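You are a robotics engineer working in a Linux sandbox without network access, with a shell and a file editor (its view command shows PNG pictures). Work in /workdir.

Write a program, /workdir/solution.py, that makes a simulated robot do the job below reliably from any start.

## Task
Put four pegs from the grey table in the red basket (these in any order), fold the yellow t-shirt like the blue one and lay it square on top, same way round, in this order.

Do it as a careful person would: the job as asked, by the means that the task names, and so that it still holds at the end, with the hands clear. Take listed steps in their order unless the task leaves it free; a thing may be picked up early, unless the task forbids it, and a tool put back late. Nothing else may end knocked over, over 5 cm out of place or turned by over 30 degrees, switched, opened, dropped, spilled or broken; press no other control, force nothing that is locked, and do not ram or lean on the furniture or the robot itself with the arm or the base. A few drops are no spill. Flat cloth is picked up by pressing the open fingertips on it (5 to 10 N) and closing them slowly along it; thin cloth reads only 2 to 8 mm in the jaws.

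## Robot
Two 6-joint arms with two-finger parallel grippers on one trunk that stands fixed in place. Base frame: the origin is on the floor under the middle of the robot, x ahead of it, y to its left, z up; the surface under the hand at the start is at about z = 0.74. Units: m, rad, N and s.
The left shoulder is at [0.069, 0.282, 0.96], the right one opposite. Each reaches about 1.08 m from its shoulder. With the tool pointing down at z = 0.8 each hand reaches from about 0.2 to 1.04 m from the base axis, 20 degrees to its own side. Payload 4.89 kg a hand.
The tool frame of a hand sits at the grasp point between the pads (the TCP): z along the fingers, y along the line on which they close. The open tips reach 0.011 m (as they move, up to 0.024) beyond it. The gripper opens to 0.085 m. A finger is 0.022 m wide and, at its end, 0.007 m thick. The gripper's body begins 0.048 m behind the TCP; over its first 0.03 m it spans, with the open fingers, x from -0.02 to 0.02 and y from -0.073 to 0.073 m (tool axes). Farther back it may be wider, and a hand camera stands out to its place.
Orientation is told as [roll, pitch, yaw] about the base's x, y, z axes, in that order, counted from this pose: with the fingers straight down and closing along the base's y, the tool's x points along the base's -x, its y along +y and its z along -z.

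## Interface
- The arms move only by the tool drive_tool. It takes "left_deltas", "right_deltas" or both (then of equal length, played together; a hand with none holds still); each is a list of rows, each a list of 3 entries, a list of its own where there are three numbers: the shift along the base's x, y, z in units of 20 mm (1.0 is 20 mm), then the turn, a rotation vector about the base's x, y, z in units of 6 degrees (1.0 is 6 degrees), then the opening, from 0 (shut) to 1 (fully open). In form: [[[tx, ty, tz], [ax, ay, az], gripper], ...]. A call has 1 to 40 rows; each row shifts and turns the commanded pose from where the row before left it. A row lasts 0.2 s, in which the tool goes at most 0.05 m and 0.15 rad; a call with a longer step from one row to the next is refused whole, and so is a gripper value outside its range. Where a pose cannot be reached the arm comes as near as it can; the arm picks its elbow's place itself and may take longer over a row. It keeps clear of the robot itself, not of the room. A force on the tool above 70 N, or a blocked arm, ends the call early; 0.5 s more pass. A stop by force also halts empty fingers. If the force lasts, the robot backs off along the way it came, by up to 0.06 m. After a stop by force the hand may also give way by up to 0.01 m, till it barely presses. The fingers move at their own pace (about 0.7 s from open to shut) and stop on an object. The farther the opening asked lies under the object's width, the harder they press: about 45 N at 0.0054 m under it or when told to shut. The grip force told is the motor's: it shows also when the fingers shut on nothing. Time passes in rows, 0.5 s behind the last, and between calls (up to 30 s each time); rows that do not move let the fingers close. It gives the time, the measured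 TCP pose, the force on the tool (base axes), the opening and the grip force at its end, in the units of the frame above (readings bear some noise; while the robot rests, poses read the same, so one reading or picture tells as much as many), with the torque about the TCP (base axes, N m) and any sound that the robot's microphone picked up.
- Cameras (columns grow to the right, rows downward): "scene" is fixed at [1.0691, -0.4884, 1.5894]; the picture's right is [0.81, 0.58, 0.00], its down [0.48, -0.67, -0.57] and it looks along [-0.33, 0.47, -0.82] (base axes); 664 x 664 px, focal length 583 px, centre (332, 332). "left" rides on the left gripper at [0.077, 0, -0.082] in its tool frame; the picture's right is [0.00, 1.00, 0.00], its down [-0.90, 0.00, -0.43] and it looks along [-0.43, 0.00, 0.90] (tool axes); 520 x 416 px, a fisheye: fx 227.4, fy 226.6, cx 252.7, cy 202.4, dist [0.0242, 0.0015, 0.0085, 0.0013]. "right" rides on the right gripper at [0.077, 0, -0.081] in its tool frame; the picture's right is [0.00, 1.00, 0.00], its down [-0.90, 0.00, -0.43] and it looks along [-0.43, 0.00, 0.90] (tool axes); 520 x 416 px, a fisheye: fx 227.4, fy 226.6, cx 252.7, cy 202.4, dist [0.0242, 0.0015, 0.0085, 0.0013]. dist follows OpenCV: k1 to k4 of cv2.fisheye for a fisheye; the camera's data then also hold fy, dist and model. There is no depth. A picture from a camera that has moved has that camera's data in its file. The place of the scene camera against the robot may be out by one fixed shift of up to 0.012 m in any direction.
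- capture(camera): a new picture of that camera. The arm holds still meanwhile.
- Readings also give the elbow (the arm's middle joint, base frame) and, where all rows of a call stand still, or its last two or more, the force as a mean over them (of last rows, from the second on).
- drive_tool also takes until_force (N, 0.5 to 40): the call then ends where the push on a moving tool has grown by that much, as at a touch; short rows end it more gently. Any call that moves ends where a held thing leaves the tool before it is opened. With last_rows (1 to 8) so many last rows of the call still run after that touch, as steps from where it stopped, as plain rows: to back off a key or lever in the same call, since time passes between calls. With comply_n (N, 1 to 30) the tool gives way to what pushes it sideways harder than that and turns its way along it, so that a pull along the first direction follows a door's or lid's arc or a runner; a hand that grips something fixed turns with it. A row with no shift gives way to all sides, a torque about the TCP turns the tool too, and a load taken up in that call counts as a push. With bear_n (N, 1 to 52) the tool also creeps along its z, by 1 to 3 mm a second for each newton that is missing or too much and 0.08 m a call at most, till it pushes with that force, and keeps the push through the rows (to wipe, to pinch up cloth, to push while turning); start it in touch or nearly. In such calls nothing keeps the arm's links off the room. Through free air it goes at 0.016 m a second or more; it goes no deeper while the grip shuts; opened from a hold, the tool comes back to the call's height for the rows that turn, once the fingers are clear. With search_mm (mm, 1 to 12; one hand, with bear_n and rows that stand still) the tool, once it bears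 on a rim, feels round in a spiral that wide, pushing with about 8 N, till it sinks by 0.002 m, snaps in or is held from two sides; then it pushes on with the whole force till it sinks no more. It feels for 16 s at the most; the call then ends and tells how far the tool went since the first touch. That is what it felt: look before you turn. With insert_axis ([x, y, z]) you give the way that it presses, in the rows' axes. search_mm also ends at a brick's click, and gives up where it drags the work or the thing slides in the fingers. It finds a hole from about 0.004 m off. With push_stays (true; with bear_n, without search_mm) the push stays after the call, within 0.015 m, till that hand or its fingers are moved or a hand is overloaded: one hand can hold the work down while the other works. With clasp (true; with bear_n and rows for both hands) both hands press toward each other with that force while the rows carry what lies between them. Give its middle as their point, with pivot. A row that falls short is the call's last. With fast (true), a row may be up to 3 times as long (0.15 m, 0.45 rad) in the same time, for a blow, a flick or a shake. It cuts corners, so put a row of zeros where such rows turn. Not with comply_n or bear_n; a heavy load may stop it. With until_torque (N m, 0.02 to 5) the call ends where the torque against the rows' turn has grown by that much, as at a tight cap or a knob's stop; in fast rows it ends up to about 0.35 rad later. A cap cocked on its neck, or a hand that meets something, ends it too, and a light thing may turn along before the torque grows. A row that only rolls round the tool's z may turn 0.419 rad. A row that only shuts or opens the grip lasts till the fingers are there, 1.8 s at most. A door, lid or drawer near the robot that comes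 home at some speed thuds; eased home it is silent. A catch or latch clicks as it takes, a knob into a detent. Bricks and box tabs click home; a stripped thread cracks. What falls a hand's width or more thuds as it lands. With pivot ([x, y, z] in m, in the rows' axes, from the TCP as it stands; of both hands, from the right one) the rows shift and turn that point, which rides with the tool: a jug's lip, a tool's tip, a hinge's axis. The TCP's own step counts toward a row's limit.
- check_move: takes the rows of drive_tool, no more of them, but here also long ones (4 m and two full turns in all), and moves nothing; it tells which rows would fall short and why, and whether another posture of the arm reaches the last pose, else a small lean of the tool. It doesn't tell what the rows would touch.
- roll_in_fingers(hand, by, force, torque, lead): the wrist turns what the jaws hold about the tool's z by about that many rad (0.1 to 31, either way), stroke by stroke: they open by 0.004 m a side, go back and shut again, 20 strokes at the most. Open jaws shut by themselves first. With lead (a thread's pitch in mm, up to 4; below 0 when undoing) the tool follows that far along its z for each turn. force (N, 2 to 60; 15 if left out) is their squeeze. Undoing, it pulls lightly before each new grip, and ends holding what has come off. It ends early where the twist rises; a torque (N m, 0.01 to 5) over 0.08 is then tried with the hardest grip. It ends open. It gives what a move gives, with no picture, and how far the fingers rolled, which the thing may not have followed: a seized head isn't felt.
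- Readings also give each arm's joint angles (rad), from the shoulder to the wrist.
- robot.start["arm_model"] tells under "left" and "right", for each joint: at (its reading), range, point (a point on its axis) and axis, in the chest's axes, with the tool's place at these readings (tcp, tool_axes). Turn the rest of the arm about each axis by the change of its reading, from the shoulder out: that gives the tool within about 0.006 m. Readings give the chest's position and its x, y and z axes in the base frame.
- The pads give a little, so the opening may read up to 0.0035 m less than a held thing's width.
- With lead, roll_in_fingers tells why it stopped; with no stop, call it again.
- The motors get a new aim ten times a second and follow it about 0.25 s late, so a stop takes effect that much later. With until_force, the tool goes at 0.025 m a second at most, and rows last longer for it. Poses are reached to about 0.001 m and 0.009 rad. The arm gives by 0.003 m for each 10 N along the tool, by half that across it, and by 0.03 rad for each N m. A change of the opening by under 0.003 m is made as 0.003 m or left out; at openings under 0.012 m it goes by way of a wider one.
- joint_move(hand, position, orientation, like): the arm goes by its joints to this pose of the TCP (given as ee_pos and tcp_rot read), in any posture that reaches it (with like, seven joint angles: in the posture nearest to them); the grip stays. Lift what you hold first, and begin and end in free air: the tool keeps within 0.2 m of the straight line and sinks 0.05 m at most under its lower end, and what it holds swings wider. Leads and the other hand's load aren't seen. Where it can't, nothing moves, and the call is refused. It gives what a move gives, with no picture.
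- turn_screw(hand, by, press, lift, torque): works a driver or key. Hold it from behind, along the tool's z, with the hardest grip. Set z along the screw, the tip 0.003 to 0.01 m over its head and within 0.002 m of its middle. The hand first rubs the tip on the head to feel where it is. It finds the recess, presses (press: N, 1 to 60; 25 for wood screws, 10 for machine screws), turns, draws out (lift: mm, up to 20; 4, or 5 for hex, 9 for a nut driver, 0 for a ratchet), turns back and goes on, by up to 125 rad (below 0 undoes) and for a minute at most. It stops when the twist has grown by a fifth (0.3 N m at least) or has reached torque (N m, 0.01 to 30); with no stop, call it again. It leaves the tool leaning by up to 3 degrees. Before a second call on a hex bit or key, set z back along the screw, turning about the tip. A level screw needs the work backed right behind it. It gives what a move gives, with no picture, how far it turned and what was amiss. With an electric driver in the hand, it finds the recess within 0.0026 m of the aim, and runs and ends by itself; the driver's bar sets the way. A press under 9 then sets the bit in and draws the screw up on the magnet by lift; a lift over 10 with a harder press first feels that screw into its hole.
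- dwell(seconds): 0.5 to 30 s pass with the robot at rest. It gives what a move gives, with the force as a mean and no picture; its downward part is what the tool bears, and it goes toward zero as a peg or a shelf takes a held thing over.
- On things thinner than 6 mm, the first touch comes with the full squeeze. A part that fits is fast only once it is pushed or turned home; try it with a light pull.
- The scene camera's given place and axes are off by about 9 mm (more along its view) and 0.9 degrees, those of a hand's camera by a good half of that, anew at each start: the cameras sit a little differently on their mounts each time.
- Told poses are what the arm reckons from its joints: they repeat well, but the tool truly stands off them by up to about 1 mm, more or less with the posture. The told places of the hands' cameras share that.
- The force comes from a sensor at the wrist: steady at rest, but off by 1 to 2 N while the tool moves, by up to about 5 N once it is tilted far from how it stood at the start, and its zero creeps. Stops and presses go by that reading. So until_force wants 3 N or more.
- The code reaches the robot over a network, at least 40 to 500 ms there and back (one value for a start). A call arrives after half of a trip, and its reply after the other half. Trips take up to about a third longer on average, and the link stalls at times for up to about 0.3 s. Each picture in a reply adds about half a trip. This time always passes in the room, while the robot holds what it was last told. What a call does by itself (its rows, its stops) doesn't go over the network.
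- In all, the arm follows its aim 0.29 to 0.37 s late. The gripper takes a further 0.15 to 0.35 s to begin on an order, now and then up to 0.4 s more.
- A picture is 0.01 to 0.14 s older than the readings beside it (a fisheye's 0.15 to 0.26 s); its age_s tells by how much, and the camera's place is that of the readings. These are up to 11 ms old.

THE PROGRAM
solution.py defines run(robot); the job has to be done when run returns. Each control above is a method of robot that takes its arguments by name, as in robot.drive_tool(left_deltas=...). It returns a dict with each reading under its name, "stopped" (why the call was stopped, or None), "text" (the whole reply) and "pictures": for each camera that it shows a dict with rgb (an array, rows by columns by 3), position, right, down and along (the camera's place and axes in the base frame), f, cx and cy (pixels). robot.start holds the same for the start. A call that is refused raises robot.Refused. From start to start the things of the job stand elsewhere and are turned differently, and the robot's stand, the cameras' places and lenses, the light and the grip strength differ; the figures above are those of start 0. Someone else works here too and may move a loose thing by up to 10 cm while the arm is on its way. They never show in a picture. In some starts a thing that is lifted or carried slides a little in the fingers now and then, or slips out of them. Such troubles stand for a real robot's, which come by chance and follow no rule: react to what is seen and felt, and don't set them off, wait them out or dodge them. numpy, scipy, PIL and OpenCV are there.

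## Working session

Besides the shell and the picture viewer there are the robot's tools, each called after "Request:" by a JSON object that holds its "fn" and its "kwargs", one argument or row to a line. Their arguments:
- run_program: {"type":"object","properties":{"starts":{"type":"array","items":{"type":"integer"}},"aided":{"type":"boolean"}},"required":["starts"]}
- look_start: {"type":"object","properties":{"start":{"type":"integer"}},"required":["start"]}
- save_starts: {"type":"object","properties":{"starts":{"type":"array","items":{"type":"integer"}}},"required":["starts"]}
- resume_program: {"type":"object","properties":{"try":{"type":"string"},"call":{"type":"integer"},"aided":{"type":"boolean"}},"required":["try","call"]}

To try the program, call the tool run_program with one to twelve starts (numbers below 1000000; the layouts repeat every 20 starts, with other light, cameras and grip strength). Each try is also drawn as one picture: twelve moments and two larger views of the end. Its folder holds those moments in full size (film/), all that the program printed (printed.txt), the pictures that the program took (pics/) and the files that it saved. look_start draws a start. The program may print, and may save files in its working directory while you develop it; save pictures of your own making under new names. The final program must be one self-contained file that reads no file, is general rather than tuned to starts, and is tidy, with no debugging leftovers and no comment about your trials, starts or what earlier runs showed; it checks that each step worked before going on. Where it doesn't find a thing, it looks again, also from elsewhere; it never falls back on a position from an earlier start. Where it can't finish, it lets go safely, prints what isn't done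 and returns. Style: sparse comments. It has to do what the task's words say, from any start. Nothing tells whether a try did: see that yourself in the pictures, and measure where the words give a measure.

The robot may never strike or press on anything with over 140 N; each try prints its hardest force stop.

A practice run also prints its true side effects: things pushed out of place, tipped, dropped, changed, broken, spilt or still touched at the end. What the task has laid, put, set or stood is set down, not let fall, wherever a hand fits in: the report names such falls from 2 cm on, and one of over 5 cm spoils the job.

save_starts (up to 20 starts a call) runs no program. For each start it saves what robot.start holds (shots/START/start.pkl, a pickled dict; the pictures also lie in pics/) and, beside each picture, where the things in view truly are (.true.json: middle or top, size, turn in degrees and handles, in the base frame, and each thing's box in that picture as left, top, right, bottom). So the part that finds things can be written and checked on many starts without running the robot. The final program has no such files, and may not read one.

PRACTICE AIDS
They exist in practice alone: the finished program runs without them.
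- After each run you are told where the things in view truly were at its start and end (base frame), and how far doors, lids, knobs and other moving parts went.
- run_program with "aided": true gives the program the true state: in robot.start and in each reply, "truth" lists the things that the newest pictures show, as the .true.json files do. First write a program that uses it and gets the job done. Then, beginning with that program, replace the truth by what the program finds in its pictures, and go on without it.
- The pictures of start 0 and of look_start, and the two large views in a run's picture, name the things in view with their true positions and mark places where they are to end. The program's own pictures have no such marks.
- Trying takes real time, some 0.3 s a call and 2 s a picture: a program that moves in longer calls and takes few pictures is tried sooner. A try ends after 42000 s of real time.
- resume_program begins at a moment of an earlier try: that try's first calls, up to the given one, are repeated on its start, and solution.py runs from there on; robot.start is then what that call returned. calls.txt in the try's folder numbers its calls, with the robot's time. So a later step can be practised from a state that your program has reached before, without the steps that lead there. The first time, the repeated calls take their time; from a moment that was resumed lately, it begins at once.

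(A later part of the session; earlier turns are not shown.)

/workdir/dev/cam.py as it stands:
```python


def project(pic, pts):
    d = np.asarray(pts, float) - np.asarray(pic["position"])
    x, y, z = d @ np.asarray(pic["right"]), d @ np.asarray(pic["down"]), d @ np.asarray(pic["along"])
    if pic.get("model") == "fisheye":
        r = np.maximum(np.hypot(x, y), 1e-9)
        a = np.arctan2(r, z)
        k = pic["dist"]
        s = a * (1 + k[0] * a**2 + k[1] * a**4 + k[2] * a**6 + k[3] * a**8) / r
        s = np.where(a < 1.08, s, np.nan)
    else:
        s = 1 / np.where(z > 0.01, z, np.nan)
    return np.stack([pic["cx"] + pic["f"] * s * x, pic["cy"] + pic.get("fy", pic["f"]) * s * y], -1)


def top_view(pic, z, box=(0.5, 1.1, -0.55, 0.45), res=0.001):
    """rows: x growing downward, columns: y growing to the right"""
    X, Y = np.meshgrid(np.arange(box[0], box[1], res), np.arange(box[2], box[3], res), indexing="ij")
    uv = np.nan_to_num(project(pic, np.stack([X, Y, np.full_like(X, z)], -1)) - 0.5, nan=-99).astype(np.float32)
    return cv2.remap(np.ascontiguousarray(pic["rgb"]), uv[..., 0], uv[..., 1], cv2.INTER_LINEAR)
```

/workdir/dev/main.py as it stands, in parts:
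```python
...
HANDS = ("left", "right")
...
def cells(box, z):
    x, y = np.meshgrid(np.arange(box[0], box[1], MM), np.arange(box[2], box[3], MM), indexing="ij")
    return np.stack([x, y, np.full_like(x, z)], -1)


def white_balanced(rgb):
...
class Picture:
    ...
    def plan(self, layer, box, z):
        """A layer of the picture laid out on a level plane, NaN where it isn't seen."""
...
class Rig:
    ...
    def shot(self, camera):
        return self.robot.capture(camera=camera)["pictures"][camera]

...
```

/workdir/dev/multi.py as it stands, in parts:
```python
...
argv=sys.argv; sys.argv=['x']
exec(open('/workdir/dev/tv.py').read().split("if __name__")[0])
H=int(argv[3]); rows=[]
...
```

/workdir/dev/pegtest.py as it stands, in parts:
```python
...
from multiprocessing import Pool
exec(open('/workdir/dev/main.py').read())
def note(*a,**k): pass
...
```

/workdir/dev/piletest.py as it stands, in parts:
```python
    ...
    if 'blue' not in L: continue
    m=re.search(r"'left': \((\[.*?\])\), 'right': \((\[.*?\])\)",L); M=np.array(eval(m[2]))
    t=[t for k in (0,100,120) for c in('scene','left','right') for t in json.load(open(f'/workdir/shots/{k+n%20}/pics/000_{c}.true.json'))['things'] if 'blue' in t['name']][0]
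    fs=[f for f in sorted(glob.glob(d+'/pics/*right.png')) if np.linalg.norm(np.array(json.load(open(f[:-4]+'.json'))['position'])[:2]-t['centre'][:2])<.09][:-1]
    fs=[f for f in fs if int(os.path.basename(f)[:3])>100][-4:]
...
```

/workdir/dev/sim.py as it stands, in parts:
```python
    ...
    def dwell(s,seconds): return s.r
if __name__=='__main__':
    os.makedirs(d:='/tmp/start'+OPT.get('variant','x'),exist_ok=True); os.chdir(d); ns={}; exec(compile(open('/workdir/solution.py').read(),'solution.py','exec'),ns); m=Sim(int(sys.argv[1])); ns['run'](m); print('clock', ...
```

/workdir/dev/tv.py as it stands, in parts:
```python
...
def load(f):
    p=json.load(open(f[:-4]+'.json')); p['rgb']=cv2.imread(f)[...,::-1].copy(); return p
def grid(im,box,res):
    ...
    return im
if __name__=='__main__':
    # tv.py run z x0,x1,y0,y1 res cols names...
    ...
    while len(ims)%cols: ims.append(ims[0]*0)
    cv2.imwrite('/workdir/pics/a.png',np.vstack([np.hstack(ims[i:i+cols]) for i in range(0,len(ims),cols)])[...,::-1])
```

```bash
cd /workdir && for s in 40 41 42 43 44 45 46 47 48 56; do echo "== $s"; grep -E "variant|bundle|pinched|laid|RESULT|odd|swivelled|spread" runs/010_start$s/log.txt | awk '/half:/{f=1} {print}' | tail -n +6 | grep -v "bundle: ((\[ 0.7[0-9]*, -0.3" | sed -E 's/^\[ *[0-9]+\] //; s/[][()]//g; s/l 0\.5[78][0-9]* 0\.4[78].*F-?[0-9.]+ r/r/; s/l0\.5[78][0-9]* 0\.4[78].*F-?[0-9.]+ r/r/' | cut -c1-170; done
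```

```text
== 40
bundle:  0.7103, -0.0449, 178.5870, -1.3387, 1.2831, -0.8515, 0.1661, 0.1596 | 
pinched: {'right': 21.5} | 314.9 r 0.7558 -0.0463 0.7514 g0.0074 F-0.3
laid: | 326.3 r 0.6549 -0.3683 0.7948 g0.0062 F2.0
RESULT:  0.0037, -0.0053, 0.001 , 0.0007, -0.002 , 0.0027, 0.162 , 0.1443, 0.6710, 0.8998 | 339.2 r 0.7868 -0.3673 1.0203 g0.0850 F-0.5
spread: | 360.3 r 0.6813 -0.3692 0.7888 g0.0753 F1.9
spread: | 371.9 r 0.7254 -0.3672 0.7937 g0.0800 F2.2
RESULT:  0.0064, -0.0007, -0.0001, 0.0033, -0.0034, 0.001 , 0.1645, 0.1534, -0.0508, 0.9115 | 380.1 r 0.7861 -0.3675 1.0206 g0.0846 F-0.1
== 41
bundle:  0.7076, -0.054 , -178.8889, -0.6494, 3.097 , 0.5884, 0.1483, 0.1721 | 
pinched: {'right': 7.0} | 308.1 r 0.7429 -0.052 0.7504 g0.0063 F-0.5
laid: | 319.5 r 0.6646 -0.3692 0.7954 g0.0048 F2.5
RESULT: -0.0119, 0.0044, 0.0162, 0.0106, 0.0126, 0.0044, 0.1629, 0.1622, 0.8462, 0.8999 | 330.9 r 0.7867 -0.3672 1.0198 g0.0853 F0.9
swivelled: 91.5363, 8.0 | 349.0 r 0.7274 -0.3678 0.7894 g0.0857 F1.3
RESULT: -0.0131, 0.0046, 0.0223, 0.0138, 0.0174, 0.003 , 0.165, 0.165, 3.8850, 0.8782 | 359.7 r 0.7862 -0.3676 1.0198 g0.0853 F0.1
== 42
bundle:  0.7072, -0.0451, 177.9693, -3.507 , 1.1515, 0.6176, 0.1656, 0.1543 | 
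bundle:  0.715 , -0.3665, 0.8050,  4.2487, -1.8335, 0. , 0.1641, 0.1537 | 
swivelled: 87.9693, -177.1642 | 310.1 r 0.7276 -0.0453 0.7471 g0.0853 F1.8
bundle:  0.7282, -0.0449, 6.3006, 5.9784, 5.0305, 5.4778, 0.1670, 0.1555 | 
pinched: {'left': 35.1, 'right': 34.7} | 332.4 l 0.677 -0.0028 0.7578 g0.0084 F0.0 r 0.6874 -0.097 0.755  g0.0077 F-1.2
laid: | 341.5 l 0.6602 -0.32 0.7941 g0.0084 F1.4 r 0.6619 -0.415 0.7939 g0.0077 F-0.6
RESULT:  0.0078, -0.0003, -0.0045, 0.0074, -0.0071, 0.0025, 0.163 , 0.1558, 1.5870, 0.9319 | 358.7 r 0.7845 -0.3666 1.0199 g0.0853 F-0.4
== 43
bundle:  0.7093, -0.049 , 178.1418, -1.5665, 2.2023, 0.5804, 0.1684, 0.1748 | 
bundle:  0.715 , -0.3665, 1.1956,  4.58 , -1.2987, 0.3056, 0.1641, 0.1536 | 
swivelled: 88.1418, -176.9462 | 296.1 r 0.7276 -0.0497 0.745  g0.0853 F3.0
bundle:  0.7274, -0.0464, 7.0923, 5.0634, 6.9555, 5.6712, 0.1664, 0.1729 | 
pinched: {'left': 8.3, 'right': 8.7} | 320.3 l 0.6661 -0.0063 0.7634 g0.0072 F-0.8 r 0.6777 -0.1014 0.7575 g0.0076 F-0.8
laid: | 329.3 l 0.6502 -0.3209 0.7937 g0.0072 F0.6 r 0.6525 -0.4169 0.7938 g0.0076 F-0.6
RESULT: 0.0029, 0.0218, 0.0008, 0.0239, -0.0012, 0.001 , 0.1668, 0.1905, -1.6700, 0.9145 | 346.6 r 0.785 -0.3665 1.0199 g0.0853 F-0.2
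swivelled: 91.1956, 8.0 | 364.3 r 0.7262 -0.3661 0.785  g0.0853 F1.5
RESULT: 0.0005, 0.021 , 0.0038, 0.0241, 0.0016, 0.0007, 0.1633, 0.1895, 0.1085, 0.8942 | 374.3 r 0.7848 -0.3661 1.0207 g0.0853 F-0.8
== 44
bundle:  0.7174, -0.0512, 174.1659, -5.8549, -4.0137, -3.2694, 0.1673, 0.1567 | 
swivelled: 84.1659, -173.1466 | 310.4 r 0.7372 -0.0511 0.7475 g0.0851 F1.7
bundle:  0.7363, -0.0447, 11.6406, 12.5 , 10.0863, 9.2776, 0.1663, 0.1593 | 
pinched: {'left': 14.3, 'right': 16.1} | 333.4 l 0.6805 -0.0076 0.7577 g0.0076 F-1.1 r 0.6988 -0.101 0.7558 g0.0076 F-2.5
laid: | 342.5 l 0.6585 -0.3195 0.7928 g0.0076 F2.6 r 0.66 -0.4145 0.7932 g0.0076 F-1.5
bundle:  0.712 , -0.3594, 3.1160,  6.6687, 0.1175, -0.4958, 0.1658, 0.1629 | 
RESULT:  0.004 , -0.0008, 0.0022, 0.016 , -0.0026, 0.0065, 0.1659, 0.1629, 2.0967, 0.9355 | 360.8 r 0.7847 -0.3654 1.0193 g0.0851 F-0.5
== 45
bundle:  0.7051, -0.0464, -178.8301, -0.1538, 2.7121, -0.0857, 0.1651, 0.1572 | 
swivelled: 91.1698, -179.4602 | 299.1 r 0.7254 -0.0466 0.7458 g0.0851 F1.8
bundle:  0.7243, -0.0417, 9.8469, 8.6941, 9.8901, 5.8279, 0.1651, 0.1565 | 
pinched: {'left': 6.7, 'right': 10.5} | 322.1 l 0.6602 -0.0048 0.7584 g0.0068 F0.1 r 0.6763 -0.098 0.756  g0.0077 F1.2
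laid: | 331.3 l 0.6477 -0.3354 0.7904 g0.0068 F3.3 r 0.6509 -0.43 0.79  g0.0077 F2.6
RESULT:  0.0031, -0.0013, 0.0023, 0.0116, -0.0017, 0.0048, 0.166 , 0.1605, 3.2175, 0.9301 | 349.5 r 0.7842 -0.3801 1.0198 g0.0851 F-0.6
== 46
bundle:  0.7074, -0.0495, 179.9333, -0.9965, 1.4838, -0.0021, 0.1672, 0.1563 | 
swivelled: 89.9333, -178.9814 | 310.1 r 0.7256 -0.0503 0.7471 g0.0852 F2.8
bundle:  0.7264, -0.0465, 9.5739, 10.7355, 7.8274, 7.3033, 0.1663, 0.1582 | 
pinched: {'left': 10.4, 'right': 33.4} | 330.7 l 0.6633 -0.008 0.7584 g0.0072 F0.2 r 0.6793 -0.1027 0.7555 g0.0060 F-0.8
laid: | 340.4 l 0.6518 -0.3174 0.7926 g0.0072 F1.5 r 0.6547 -0.4139 0.7927 g0.0060 F-0.2
RESULT: 0.0002, 0.0206, 0.0016, 0.0063,  0.0007, -0.0034, 0.1631, 0.1701, -1.7405, 0.9114 | 358.1 r 0.7869 -0.3661 1.0201 g0.0852 F0.4
== 47
bundle:  0.7141, -0.0401, 178.9825, -3.6272, 2.3221, 0.6398, 0.1588, 0.1498 | 
swivelled: 88.9825, -178.6514 | 285.5 r 0.735 -0.04 0.7456 g0.0853 F1.3
bundle:  0.738 , -0.0343, 14.0121, 14.4804, 14.6082, 11.9546, 0.1638, 0.1528 | 
pinched: {'left': 7.2, 'right': 7.4} | 307.8 l 6.730e-01 -3.000e-04 7.588e-01 g0.0075 F2.5 r 0.6971 -0.0945 0.7557 g0.0085 F1.2
laid: | 316.9 l 0.6529 -0.3381 0.7921 g0.0075 F3.2 r 0.6535 -0.4365 0.7916 g0.0085 F2.3
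RESULT: -0.0007, 0.0011, 0.012 , 0.0051, 0.005 , 0.0019, 0.1726, 0.1588, 1.7103, 0.9565 | 333.6 r 0.7859 -0.3874 1.0197 g0.0847 F0.1
== 48
bundle:  0.7096, -0.0494, -179.9254,  0.7505, 0.9825, -0.8517, 0.1632, 0.1552 | 
swivelled: 90.0745, -179.1645 | 311.0 r 0.7304 -0.0503 0.746  g0.0853 F2.8
bundle:  0.7291, -0.0481, 6.6143, 7.3505, 5.3516, 4.4107, 0.1650, 0.1578 | 
pinched: {'right': 42.9} | 333.4 l0.6006 0.3004 0.9989 g0.0853 F-0.5 r 0.683 -0.0538 0.754  g0.0040 F1.4
laid: | 342.5 l0.6005 0.3008 0.9989 g0.0853 F-0.7 r 0.66 -0.369 0.7971 g0.0040 F2.6
RESULT: -0.0013, 0.0033, 0.0111, -0.0008, 0.0071, 0.0007, 0.1666, 0.147 , -2.3511, 0.8502 | 356.6 r 0.7843 -0.368 1.0208 g0.0853 F0.0
== 56
bundle:  0.7101, -0.0471, -178.3102,  1.3284, 2.3635, -0.3356, 0.1691, 0.1674 | 
swivelled: 91.6897, -180.4128 | 296.5 r 0.7276 -0.0474 0.7467 g0.0853 F1.3
bundle:  0.7269, -0.0429, 10.9511, 10.6469, 9.9134, 8.4626, 0.1676, 0.1659 | 
pinched: {'left': 11.8, 'right': 10.6} | 318.5 l0.6553 0.0039 0.757  g0.0068 F-1.0 r 0.6775 -0.1127 0.7546 g0.0065 F0.5
laid: | 327.8 l 0.6454 -0.3105 0.7979 g0.0068 F-0.1 r 0.6468 -0.4273 0.7981 g0.0065 F1.2
RESULT: 0.0057, 0.0198, 0.0038, 0.0181, -0.0012, 0.0002, 0.1699, 0.1801, -0.7535, 0.9003 | 344.7 r 0.7858 -0.3675 1.0199 g0.0853 F-0.2
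```

```bash
cd /workdir && cat > dev/res.py <<'E'
# res.py runprefix starts [k] : result views (close top view, side view) per start
import sys,glob,os,json
argv=sys.argv; sys.argv=['x']
exec(open('/workdir/dev/tv.py').read().split("if __name__")[0])
H=int(os.environ.get('H',290)); tiles=[]
for s in argv[2].split(','):
    fs=sorted(glob.glob(f'/workdir/runs/{argv[1]}_start{s}/pics/*.png'))
    J=[json.load(open(f[:-4]+'.json')) for f in fs]
    tops=[f for f,j in zip(fs,J) if f.endswith('right.png') and j['position'][2]>1.08 and j['position'][1]<-.3 and j['position'][0]>.65 and int(os.path.basename(f)[:3])>150 and abs(j['position'][2]-1.112)<.012]
    sides=[f for f,j in zip(fs,J) if f.endswith('left.png') and j['along'][1]<-.7]
    for k,f in enumerate(tops[:1] if len(argv)<4 else tops):
        box=(.6,.84,-.49,-.25); res=.24/H; im=grid(top_view(load(f),.79,box,res),box,res); cv2.putText(im,f's{s}.{k}',(40,H-6),0,0.5,(0,255,0)); tiles.append(im)
    if len(argv)<4 and sides:
        p=load(sides[-1]); u=project(p,[[.715,-.36,.78]])[0]; im=cv2.getRectSubPix(p['rgb'],(90,150),tuple(map(float,u))); tiles[-1]=np.hstack([tiles[-1],cv2.resize(im,(int(H*.6),H),interpolation=cv2.INTER_CUBIC)])
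per=int(os.environ.get('PER',3))
while len(tiles)%per: tiles.append(tiles[0]*0)
cv2.imwrite('/workdir/pics/a.png',np.vstack([np.hstack(tiles[i:i+per]) for i in range(0,len(tiles),per)])[...,::-1])
E
python3 dev/res.py 010 40,41,42,43,44,45,46,47,48,56
```

```text
(no output)
```

View /workdir/pics/a.png

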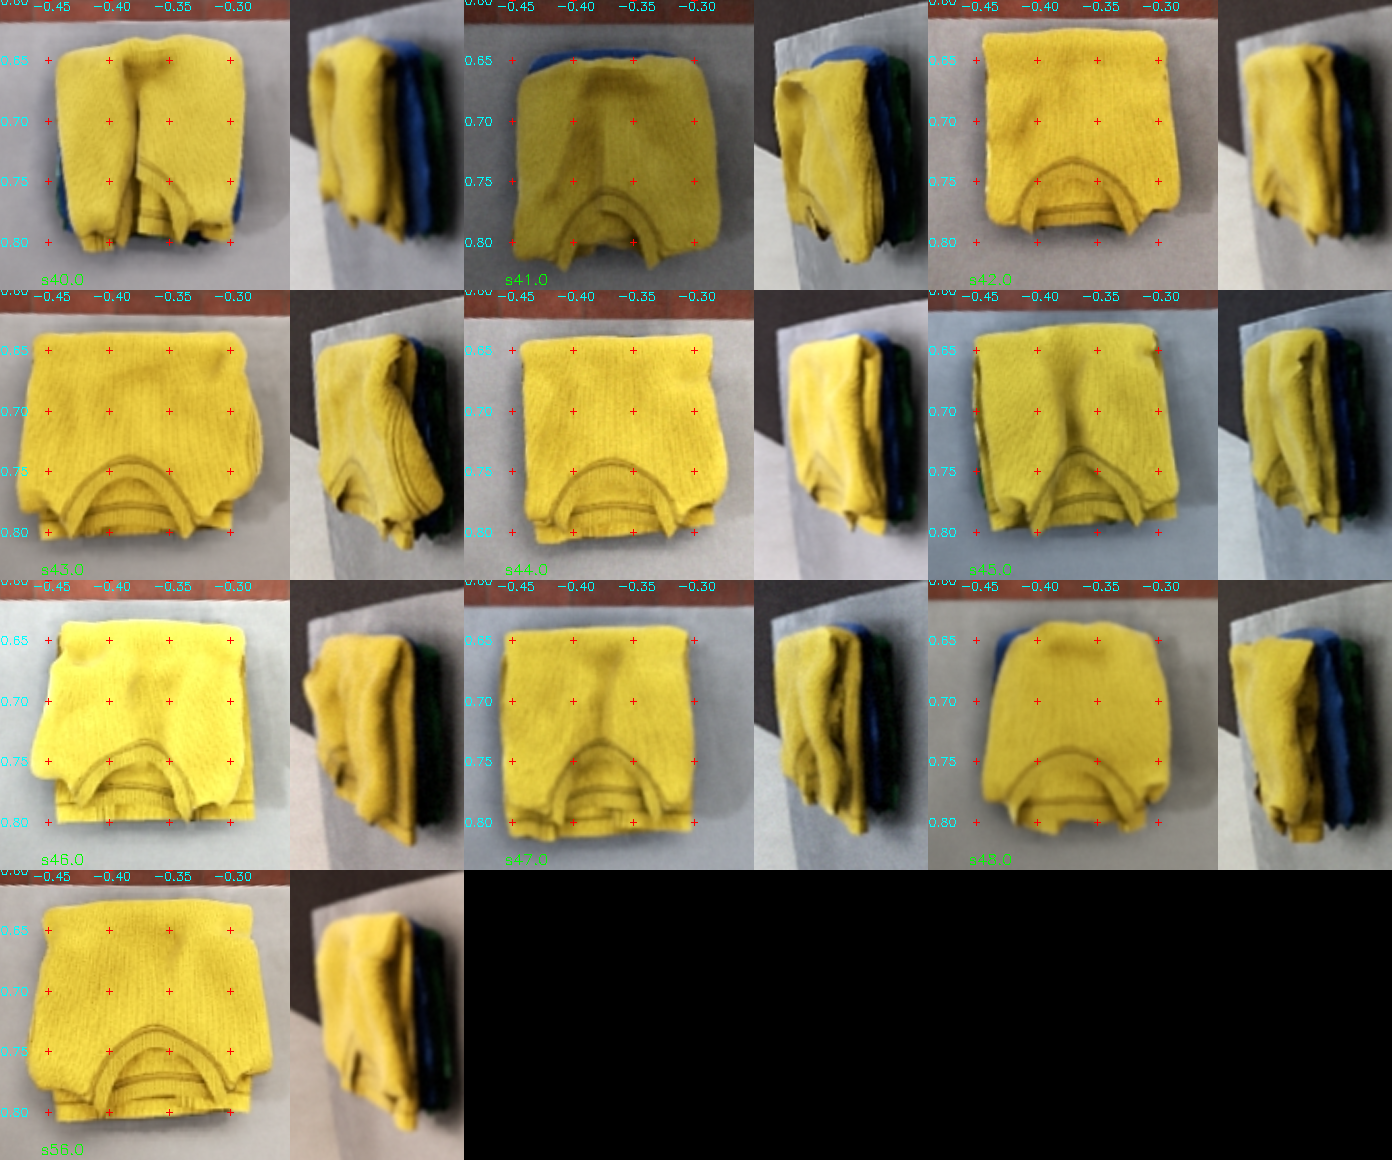

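```bash
cd /workdir && cat > dev/stage.py <<'E'
# stage.py runprefix starts stages : stitched top views of the k-th look_at_shirt (0 spread,1 first side,2 strip,3 bundle,4 swivelled)
import sys,glob,os,json,re
argv=sys.argv
exec(open('/workdir/dev/main.py').read())
def load(f):
    p=json.load(open(f[:-4]+'.json')); p['rgb']=cv2.imread(f)[...,::-1].copy(); return p
def looks(d):
    fs=sorted(glob.glob(d+'/pics/*.png')); J=[json.load(open(f[:-4]+'.json')) for f in fs]
    return [(a,b) for a,b,j,k in zip(fs,fs[1:],J,J[1:]) if a.endswith('left.png') and b.endswith('right.png') and abs(j['position'][1]-k['position'][1]-.136)<.03 and abs(j['position'][0]-k['position'][0])<.02 and int(os.path.basename(a)[:3])>30]
def mounts(d):
    m=re.search(r"'left': \((\[.*?\])\), 'right': \((\[.*?\])\)",open(d+'/log.txt').read()); return dict(left=np.array(eval(m[1])),right=np.array(eval(m[2])))
def stitched(d,pair,box,z):
    M=mounts(d); out=[]
    for f,h in zip(pair,HANDS):
        P=Picture(load(f),M[h]); rgb=white_balanced(P.shot['rgb']); P.layers.update(r=rgb[...,0],g=rgb[...,1],b=rgb[...,2]); im=np.dstack([P.plan(c,box,z) for c in'rgb'])
        out.append(im*200/np.nanpercentile(im[...,0],90))
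    y=cells(box,0)[...,1]; mid=(load(pair[0])['position'][1]+load(pair[1])['position'][1])/2
    return np.clip(np.nan_to_num(np.where((y>mid)[...,None],out[0],out[1])),0,255).astype(np.uint8)
if __name__=='__main__':
    rows=[]; K=float(os.environ.get('K',.8))
    for k in map(int,argv[3].split(',')):
        row=[]
        for s in argv[2].split(','):
            d=f'/workdir/runs/{argv[1]}_start{s}'; L=looks(d); box=(.61,1.0 if k<3 else .83,-.15,.05) if k>1 else (.61,1.0,-.28,.18 if k==0 else .06)
            im=stitched(d,L[min(k,len(L)-1)],box,.745 if k<3 else .755); im=cv2.resize(im[:,:round((box[3]-box[2])*1000)],None,fx=K,fy=K); cv2.putText(im,s,(2,12),0,.45,(255,0,0)); row.append(im)
        per=int(os.environ.get('PER',10)); rows+=[np.hstack(row[i:i+per]) for i in range(0,len(row),per)]
    W=max(r.shape[1] for r in rows); cv2.imwrite('/workdir/pics/a.png',np.vstack([np.pad(r,((0,0),(0,W-r.shape[1]),(0,0))) for r in rows])[...,::-1])
E
PER=5 K=1.25 python3 dev/stage.py 010 40,42,44,45,47,41,43,56,46,48 2,3; for s in 40 42 44 45 47 41 43 56 46 48; do echo "$s $(grep -E "pinched|turned" runs/010_start$s/log.txt | sed -n 5,6p | sed -E 's/^\[ *[0-9]+\] //; s/[][()]//g' | tr '\n' ' ' | cut -c1-260)"; done
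```

```text
40 pinched: {'left': 36.2, 'right': 8.6} | 277.2 l9.452e-01 7.000e-04 7.480e-01 g0.0023 F4.9 r 0.945 -0.102 0.7479 g0.0043 F3.7 turned: | 281.2 l0.6749 0.0061 0.7668 g0.0023 F2.4 r 0.6715 -0.0956 0.7683 g0.0039 F1.9 
42 pinched: {'left': 4.1, 'right': 34.3} | 271.5 l 0.9497 -0.0037 0.7479 g0.0053 F3.4 r 0.9425 -0.1022 0.7473 g0.0031 F4.3 turned: | 275.5 l0.6725 0.004 0.7684 g0.0031 F2.7 r 0.6753 -0.0951 0.7688 g0.0031 F1.1 
44 pinched: {'left': 4.6, 'right': 4.1} | 271.1 l 0.9496 -0.002 0.7478 g0.0040 F5.4 r 0.9439 -0.1003 0.7472 g0.0047 F4.1 turned: | 275.3 l0.6702 0.0051 0.7676 g0.0025 F0.8 r 0.6706 -0.0929 0.7687 g0.0032 F-0.3 
45 pinched: {'left': 34.8, 'right': 6.5} | 259.5 l0.9434 0.0011 0.7476 g0.0035 F5.2 r 0.943 -0.0982 0.7479 g0.0048 F5.1 turned: | 263.6 l 6.719e-01 -1.000e-04 7.677e-01 g0.0035 F1.8 r 0.6729 -0.0995 0.7677 g0.0048 F2.9 
47 pinched: {'left': 23.2, 'right': 23.0} | 247.6 l0.9431 0.001 0.7474 g0.0031 F4.0 r 0.945 -0.0948 0.7481 g0.0027 F5.0 turned: | 251.6 l0.6746 0.0051 0.7682 g0.0031 F2.4 r 0.6705 -0.0908 0.7677 g0.0024 F2.3 
41 pinched: {'left': 29.5, 'right': 28.5} | 269.5 l0.9417 0.005 0.7476 g0.0032 F3.3 r 0.9389 -0.1062 0.7466 g0.0027 F3.0 turned: | 273.5 l0.6669 0.0048 0.7686 g0.0027 F0.7 r 0.6691 -0.1063 0.769  g0.0027 F1.3 
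43 pinched: {'left': 28.0, 'right': 27.6} | 257.6 l0.9433 0.0044 0.7484 g0.0032 F5.5 r 0.9346 -0.1165 0.7473 g0.0024 F4.3 turned: | 261.6 l0.6771 0.0143 0.7679 g0.0032 F0.8 r 0.6764 -0.1064 0.7686 g0.0024 F0.2 
56 pinched: {'left': 7.2, 'right': 4.3} | 258.0 l0.9411 0.0147 0.7477 g0.0043 F4.4 r 0.9421 -0.1038 0.7477 g0.0036 F4.2 turned: | 262.0 l0.675 0.0119 0.768  g0.0036 F-0.3 r 0.6766 -0.1062 0.7678 g0.0036 F2.0 
46 pinched: {'left': 44.6, 'right': 40.6} | 270.7 l 9.437e-01 -1.000e-04 7.488e-01 g0.0028 F8.7 r 0.9447 -0.1023 0.7492 g0.0032 F5.9 turned: | 274.7 l0.6706 0.0008 0.7655 g0.0028 F1.5 r 0.6683 -0.1005 0.7659 g0.0028 F-1.3 
48 pinched: {'left': 42.6, 'right': 43.0} | 272.2 l 0.9441 -0.0015 0.7489 g0.0029 F-0.8 r 0.9393 -0.1011 0.7459 g0.0025 F2.7 turned: | 276.4 l 6.702e-01 -3.000e-04 7.700e-01 g0.0029 F-2.5 r 0.6728 -0.0996 0.7681 g0.0025 F0.6 
```

View /workdir/pics/a.png

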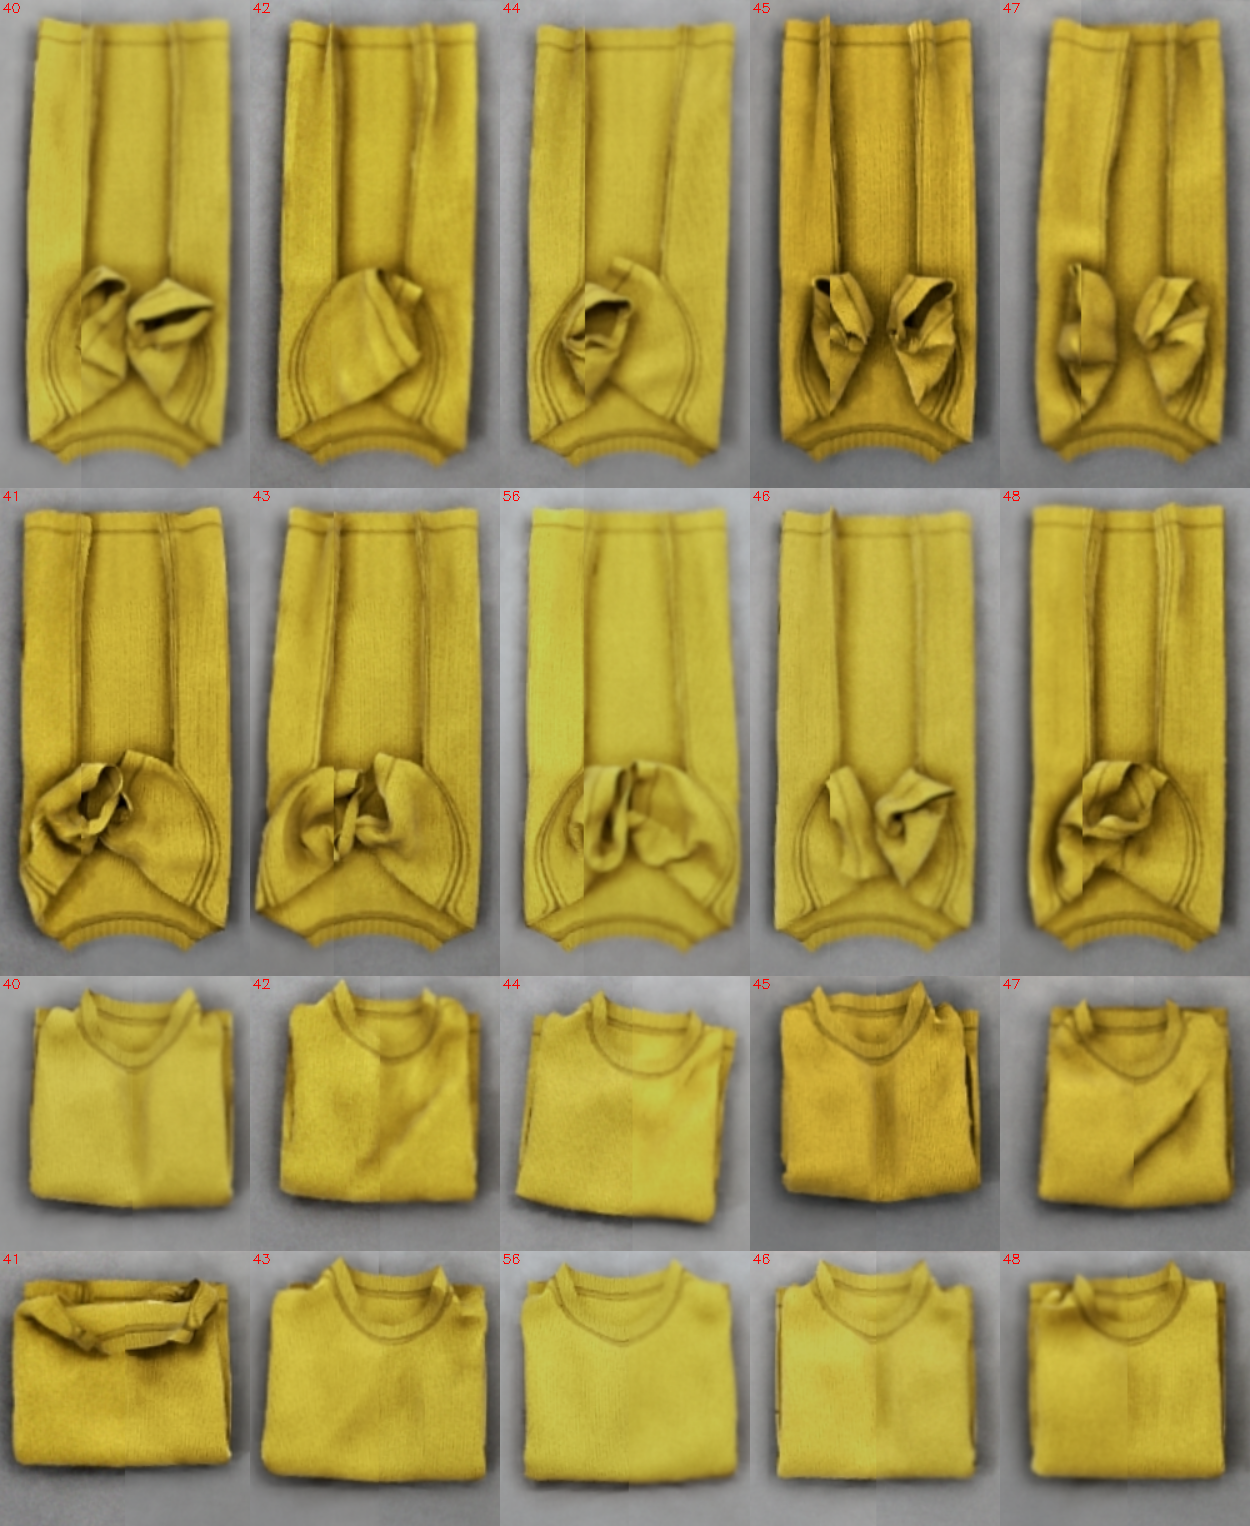

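```bash
cd /workdir && PER=6 K=.9 python3 dev/stage.py 007 21,22,24,27,38,29 1,2; for r in 007_start21 007_start22 007_start24 007_start27 007_start38 007_start29 010_start40 010_start41 010_start42 010_start43 010_start44 010_start45 010_start46 010_start47 010_start48 010_start56; do echo "$r $(grep -E "pinched|turned" runs/$r/log.txt | head -4 | python3 -c "
import sys,re
L=sys.stdin.read().splitlines(); g=[re.findall(r' g([\d.]+) F(-?[\d.]+)',l) for l in L]
print('L sleeve',g[0][0],g[1][0][0],' R sleeve',g[2][1],g[3][1][0],' hems',g[0][1][0],g[2][0][0])")"; done; sed -n 15,28p dev/e3.py; sed -n 64,71p dev/cl.py
```

```text
007_start21 L sleeve ('0.0037', '0.7') 0.0022  R sleeve ('0.0044', '2.1') 0.0030  hems 0.0041 0.0030
007_start22 L sleeve ('0.0040', '-0.3') 0.0040  R sleeve ('0.0017', '3.3') 0.0017  hems 0.0027 0.0044
007_start24 L sleeve ('0.0032', '-0.4') 0.0032  R sleeve ('0.0020', '4.6') 0.0020  hems 0.0041 0.0036
007_start27 L sleeve ('0.0016', '2.8') 0.0016  R sleeve ('0.0019', '4.5') 0.0019  hems 0.0041 0.0032
007_start38 L sleeve ('0.0032', '0.3') 0.0032  R sleeve ('0.0038', '5.1') 0.0026  hems 0.0019 0.0029
007_start29 L sleeve ('0.0032', '0.1') 0.0032  R sleeve ('0.0019', '4.6') 0.0016  hems 0.0027 0.0041
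010_start40 L sleeve ('0.0016', '6.1') 0.0016  R sleeve ('0.0023', '4.1') 0.0023  hems 0.0035 0.0043
010_start41 L sleeve ('0.0023', '3.8') 0.0021  R sleeve ('0.0021', '3.5') 0.0021  hems 0.0027 0.0027
010_start42 L sleeve ('0.0047', '0.0') 0.0031  R sleeve ('0.0019', '1.3') 0.0019  hems 0.0028 0.0047
010_start43 L sleeve ('0.0020', '5.2') 0.0020  R sleeve ('0.0020', '3.4') 0.0020  hems 0.0032 0.0036
010_start44 L sleeve ('0.0036', '-0.1') 0.0036  R sleeve ('0.0015', '2.7') 0.0021  hems 0.0021 0.0044
010_start45 L sleeve ('0.0020', '4.7') 0.0020  R sleeve ('0.0015', '5.1') 0.0015  hems 0.0033 0.0033
010_start46 L sleeve ('0.0016', '5.9') 0.0016  R sleeve ('0.0028', '7.4') 0.0028  hems 0.0032 0.0040
010_start47 L sleeve ('0.0020', '5.8') 0.0020  R sleeve ('0.0024', '6.1') 0.0024  hems 0.0037 0.0037
010_start48 L sleeve ('0.0040', '-0.8') 0.0036  R sleeve ('0.0022', '0.8') 0.0022  hems 0.0029 0.0036
010_start56 L sleeve ('0.0029', '5.7') 0.0029  R sleeve ('0.0022', '3.8') 0.0022  hems 0.0036 0.0032
def side(g, s, m, roll, yc, half, w=0.032):
    far, near = ("left", "right") if s > 0 else ("right", "left")
    n = vec(0, s, 0)
    n2 = flat(s * 105)
    spec = {near: (vec(0.645, yc + s * (0.136 + m), 0), n, ori(0, 5)),
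            far: (vec(0.868, yc + s * 0.205, 0) + n2 * m, n2, ori(s * 15, 0))}
    g.go({h: (vec(e[0], e[1], 0.87) - k * w / 2, R, w) for h, (e, k, R) in spec.items()}, step=0.048)
    tips = pinch(g, spec, w, lift=0.004)
    yf = yc + s * half
    ends = {h: vec(q[0], 2 * yf - q[1] + s * (0.007 if h == near else 0.012), T + (0.016 if h == near else 0.034)) for h, q in tips.items()}
    arc(g, tips, ends, {near: lean(ori(), n, roll), far: ori(-s * 15, 12)}, n=11)
    release(g, HANDS, -n)


def release(g, hands, onward, w=0.022):
    tr = {}
    for h in hands:
        p, R = g.p[h], g.R[h]
        tr[h] = [(p + onward * a + Z * b, R, w) for a, b in [(0.0005, 0), (0.001, 0), (0.0015, 0), (0.002, 0), (0.008, 0.002), (0.018, 0.008), (0.024, 0.025), (0.026, 0.05), (0.026, 0.08)]]
    g.play(tr)
```

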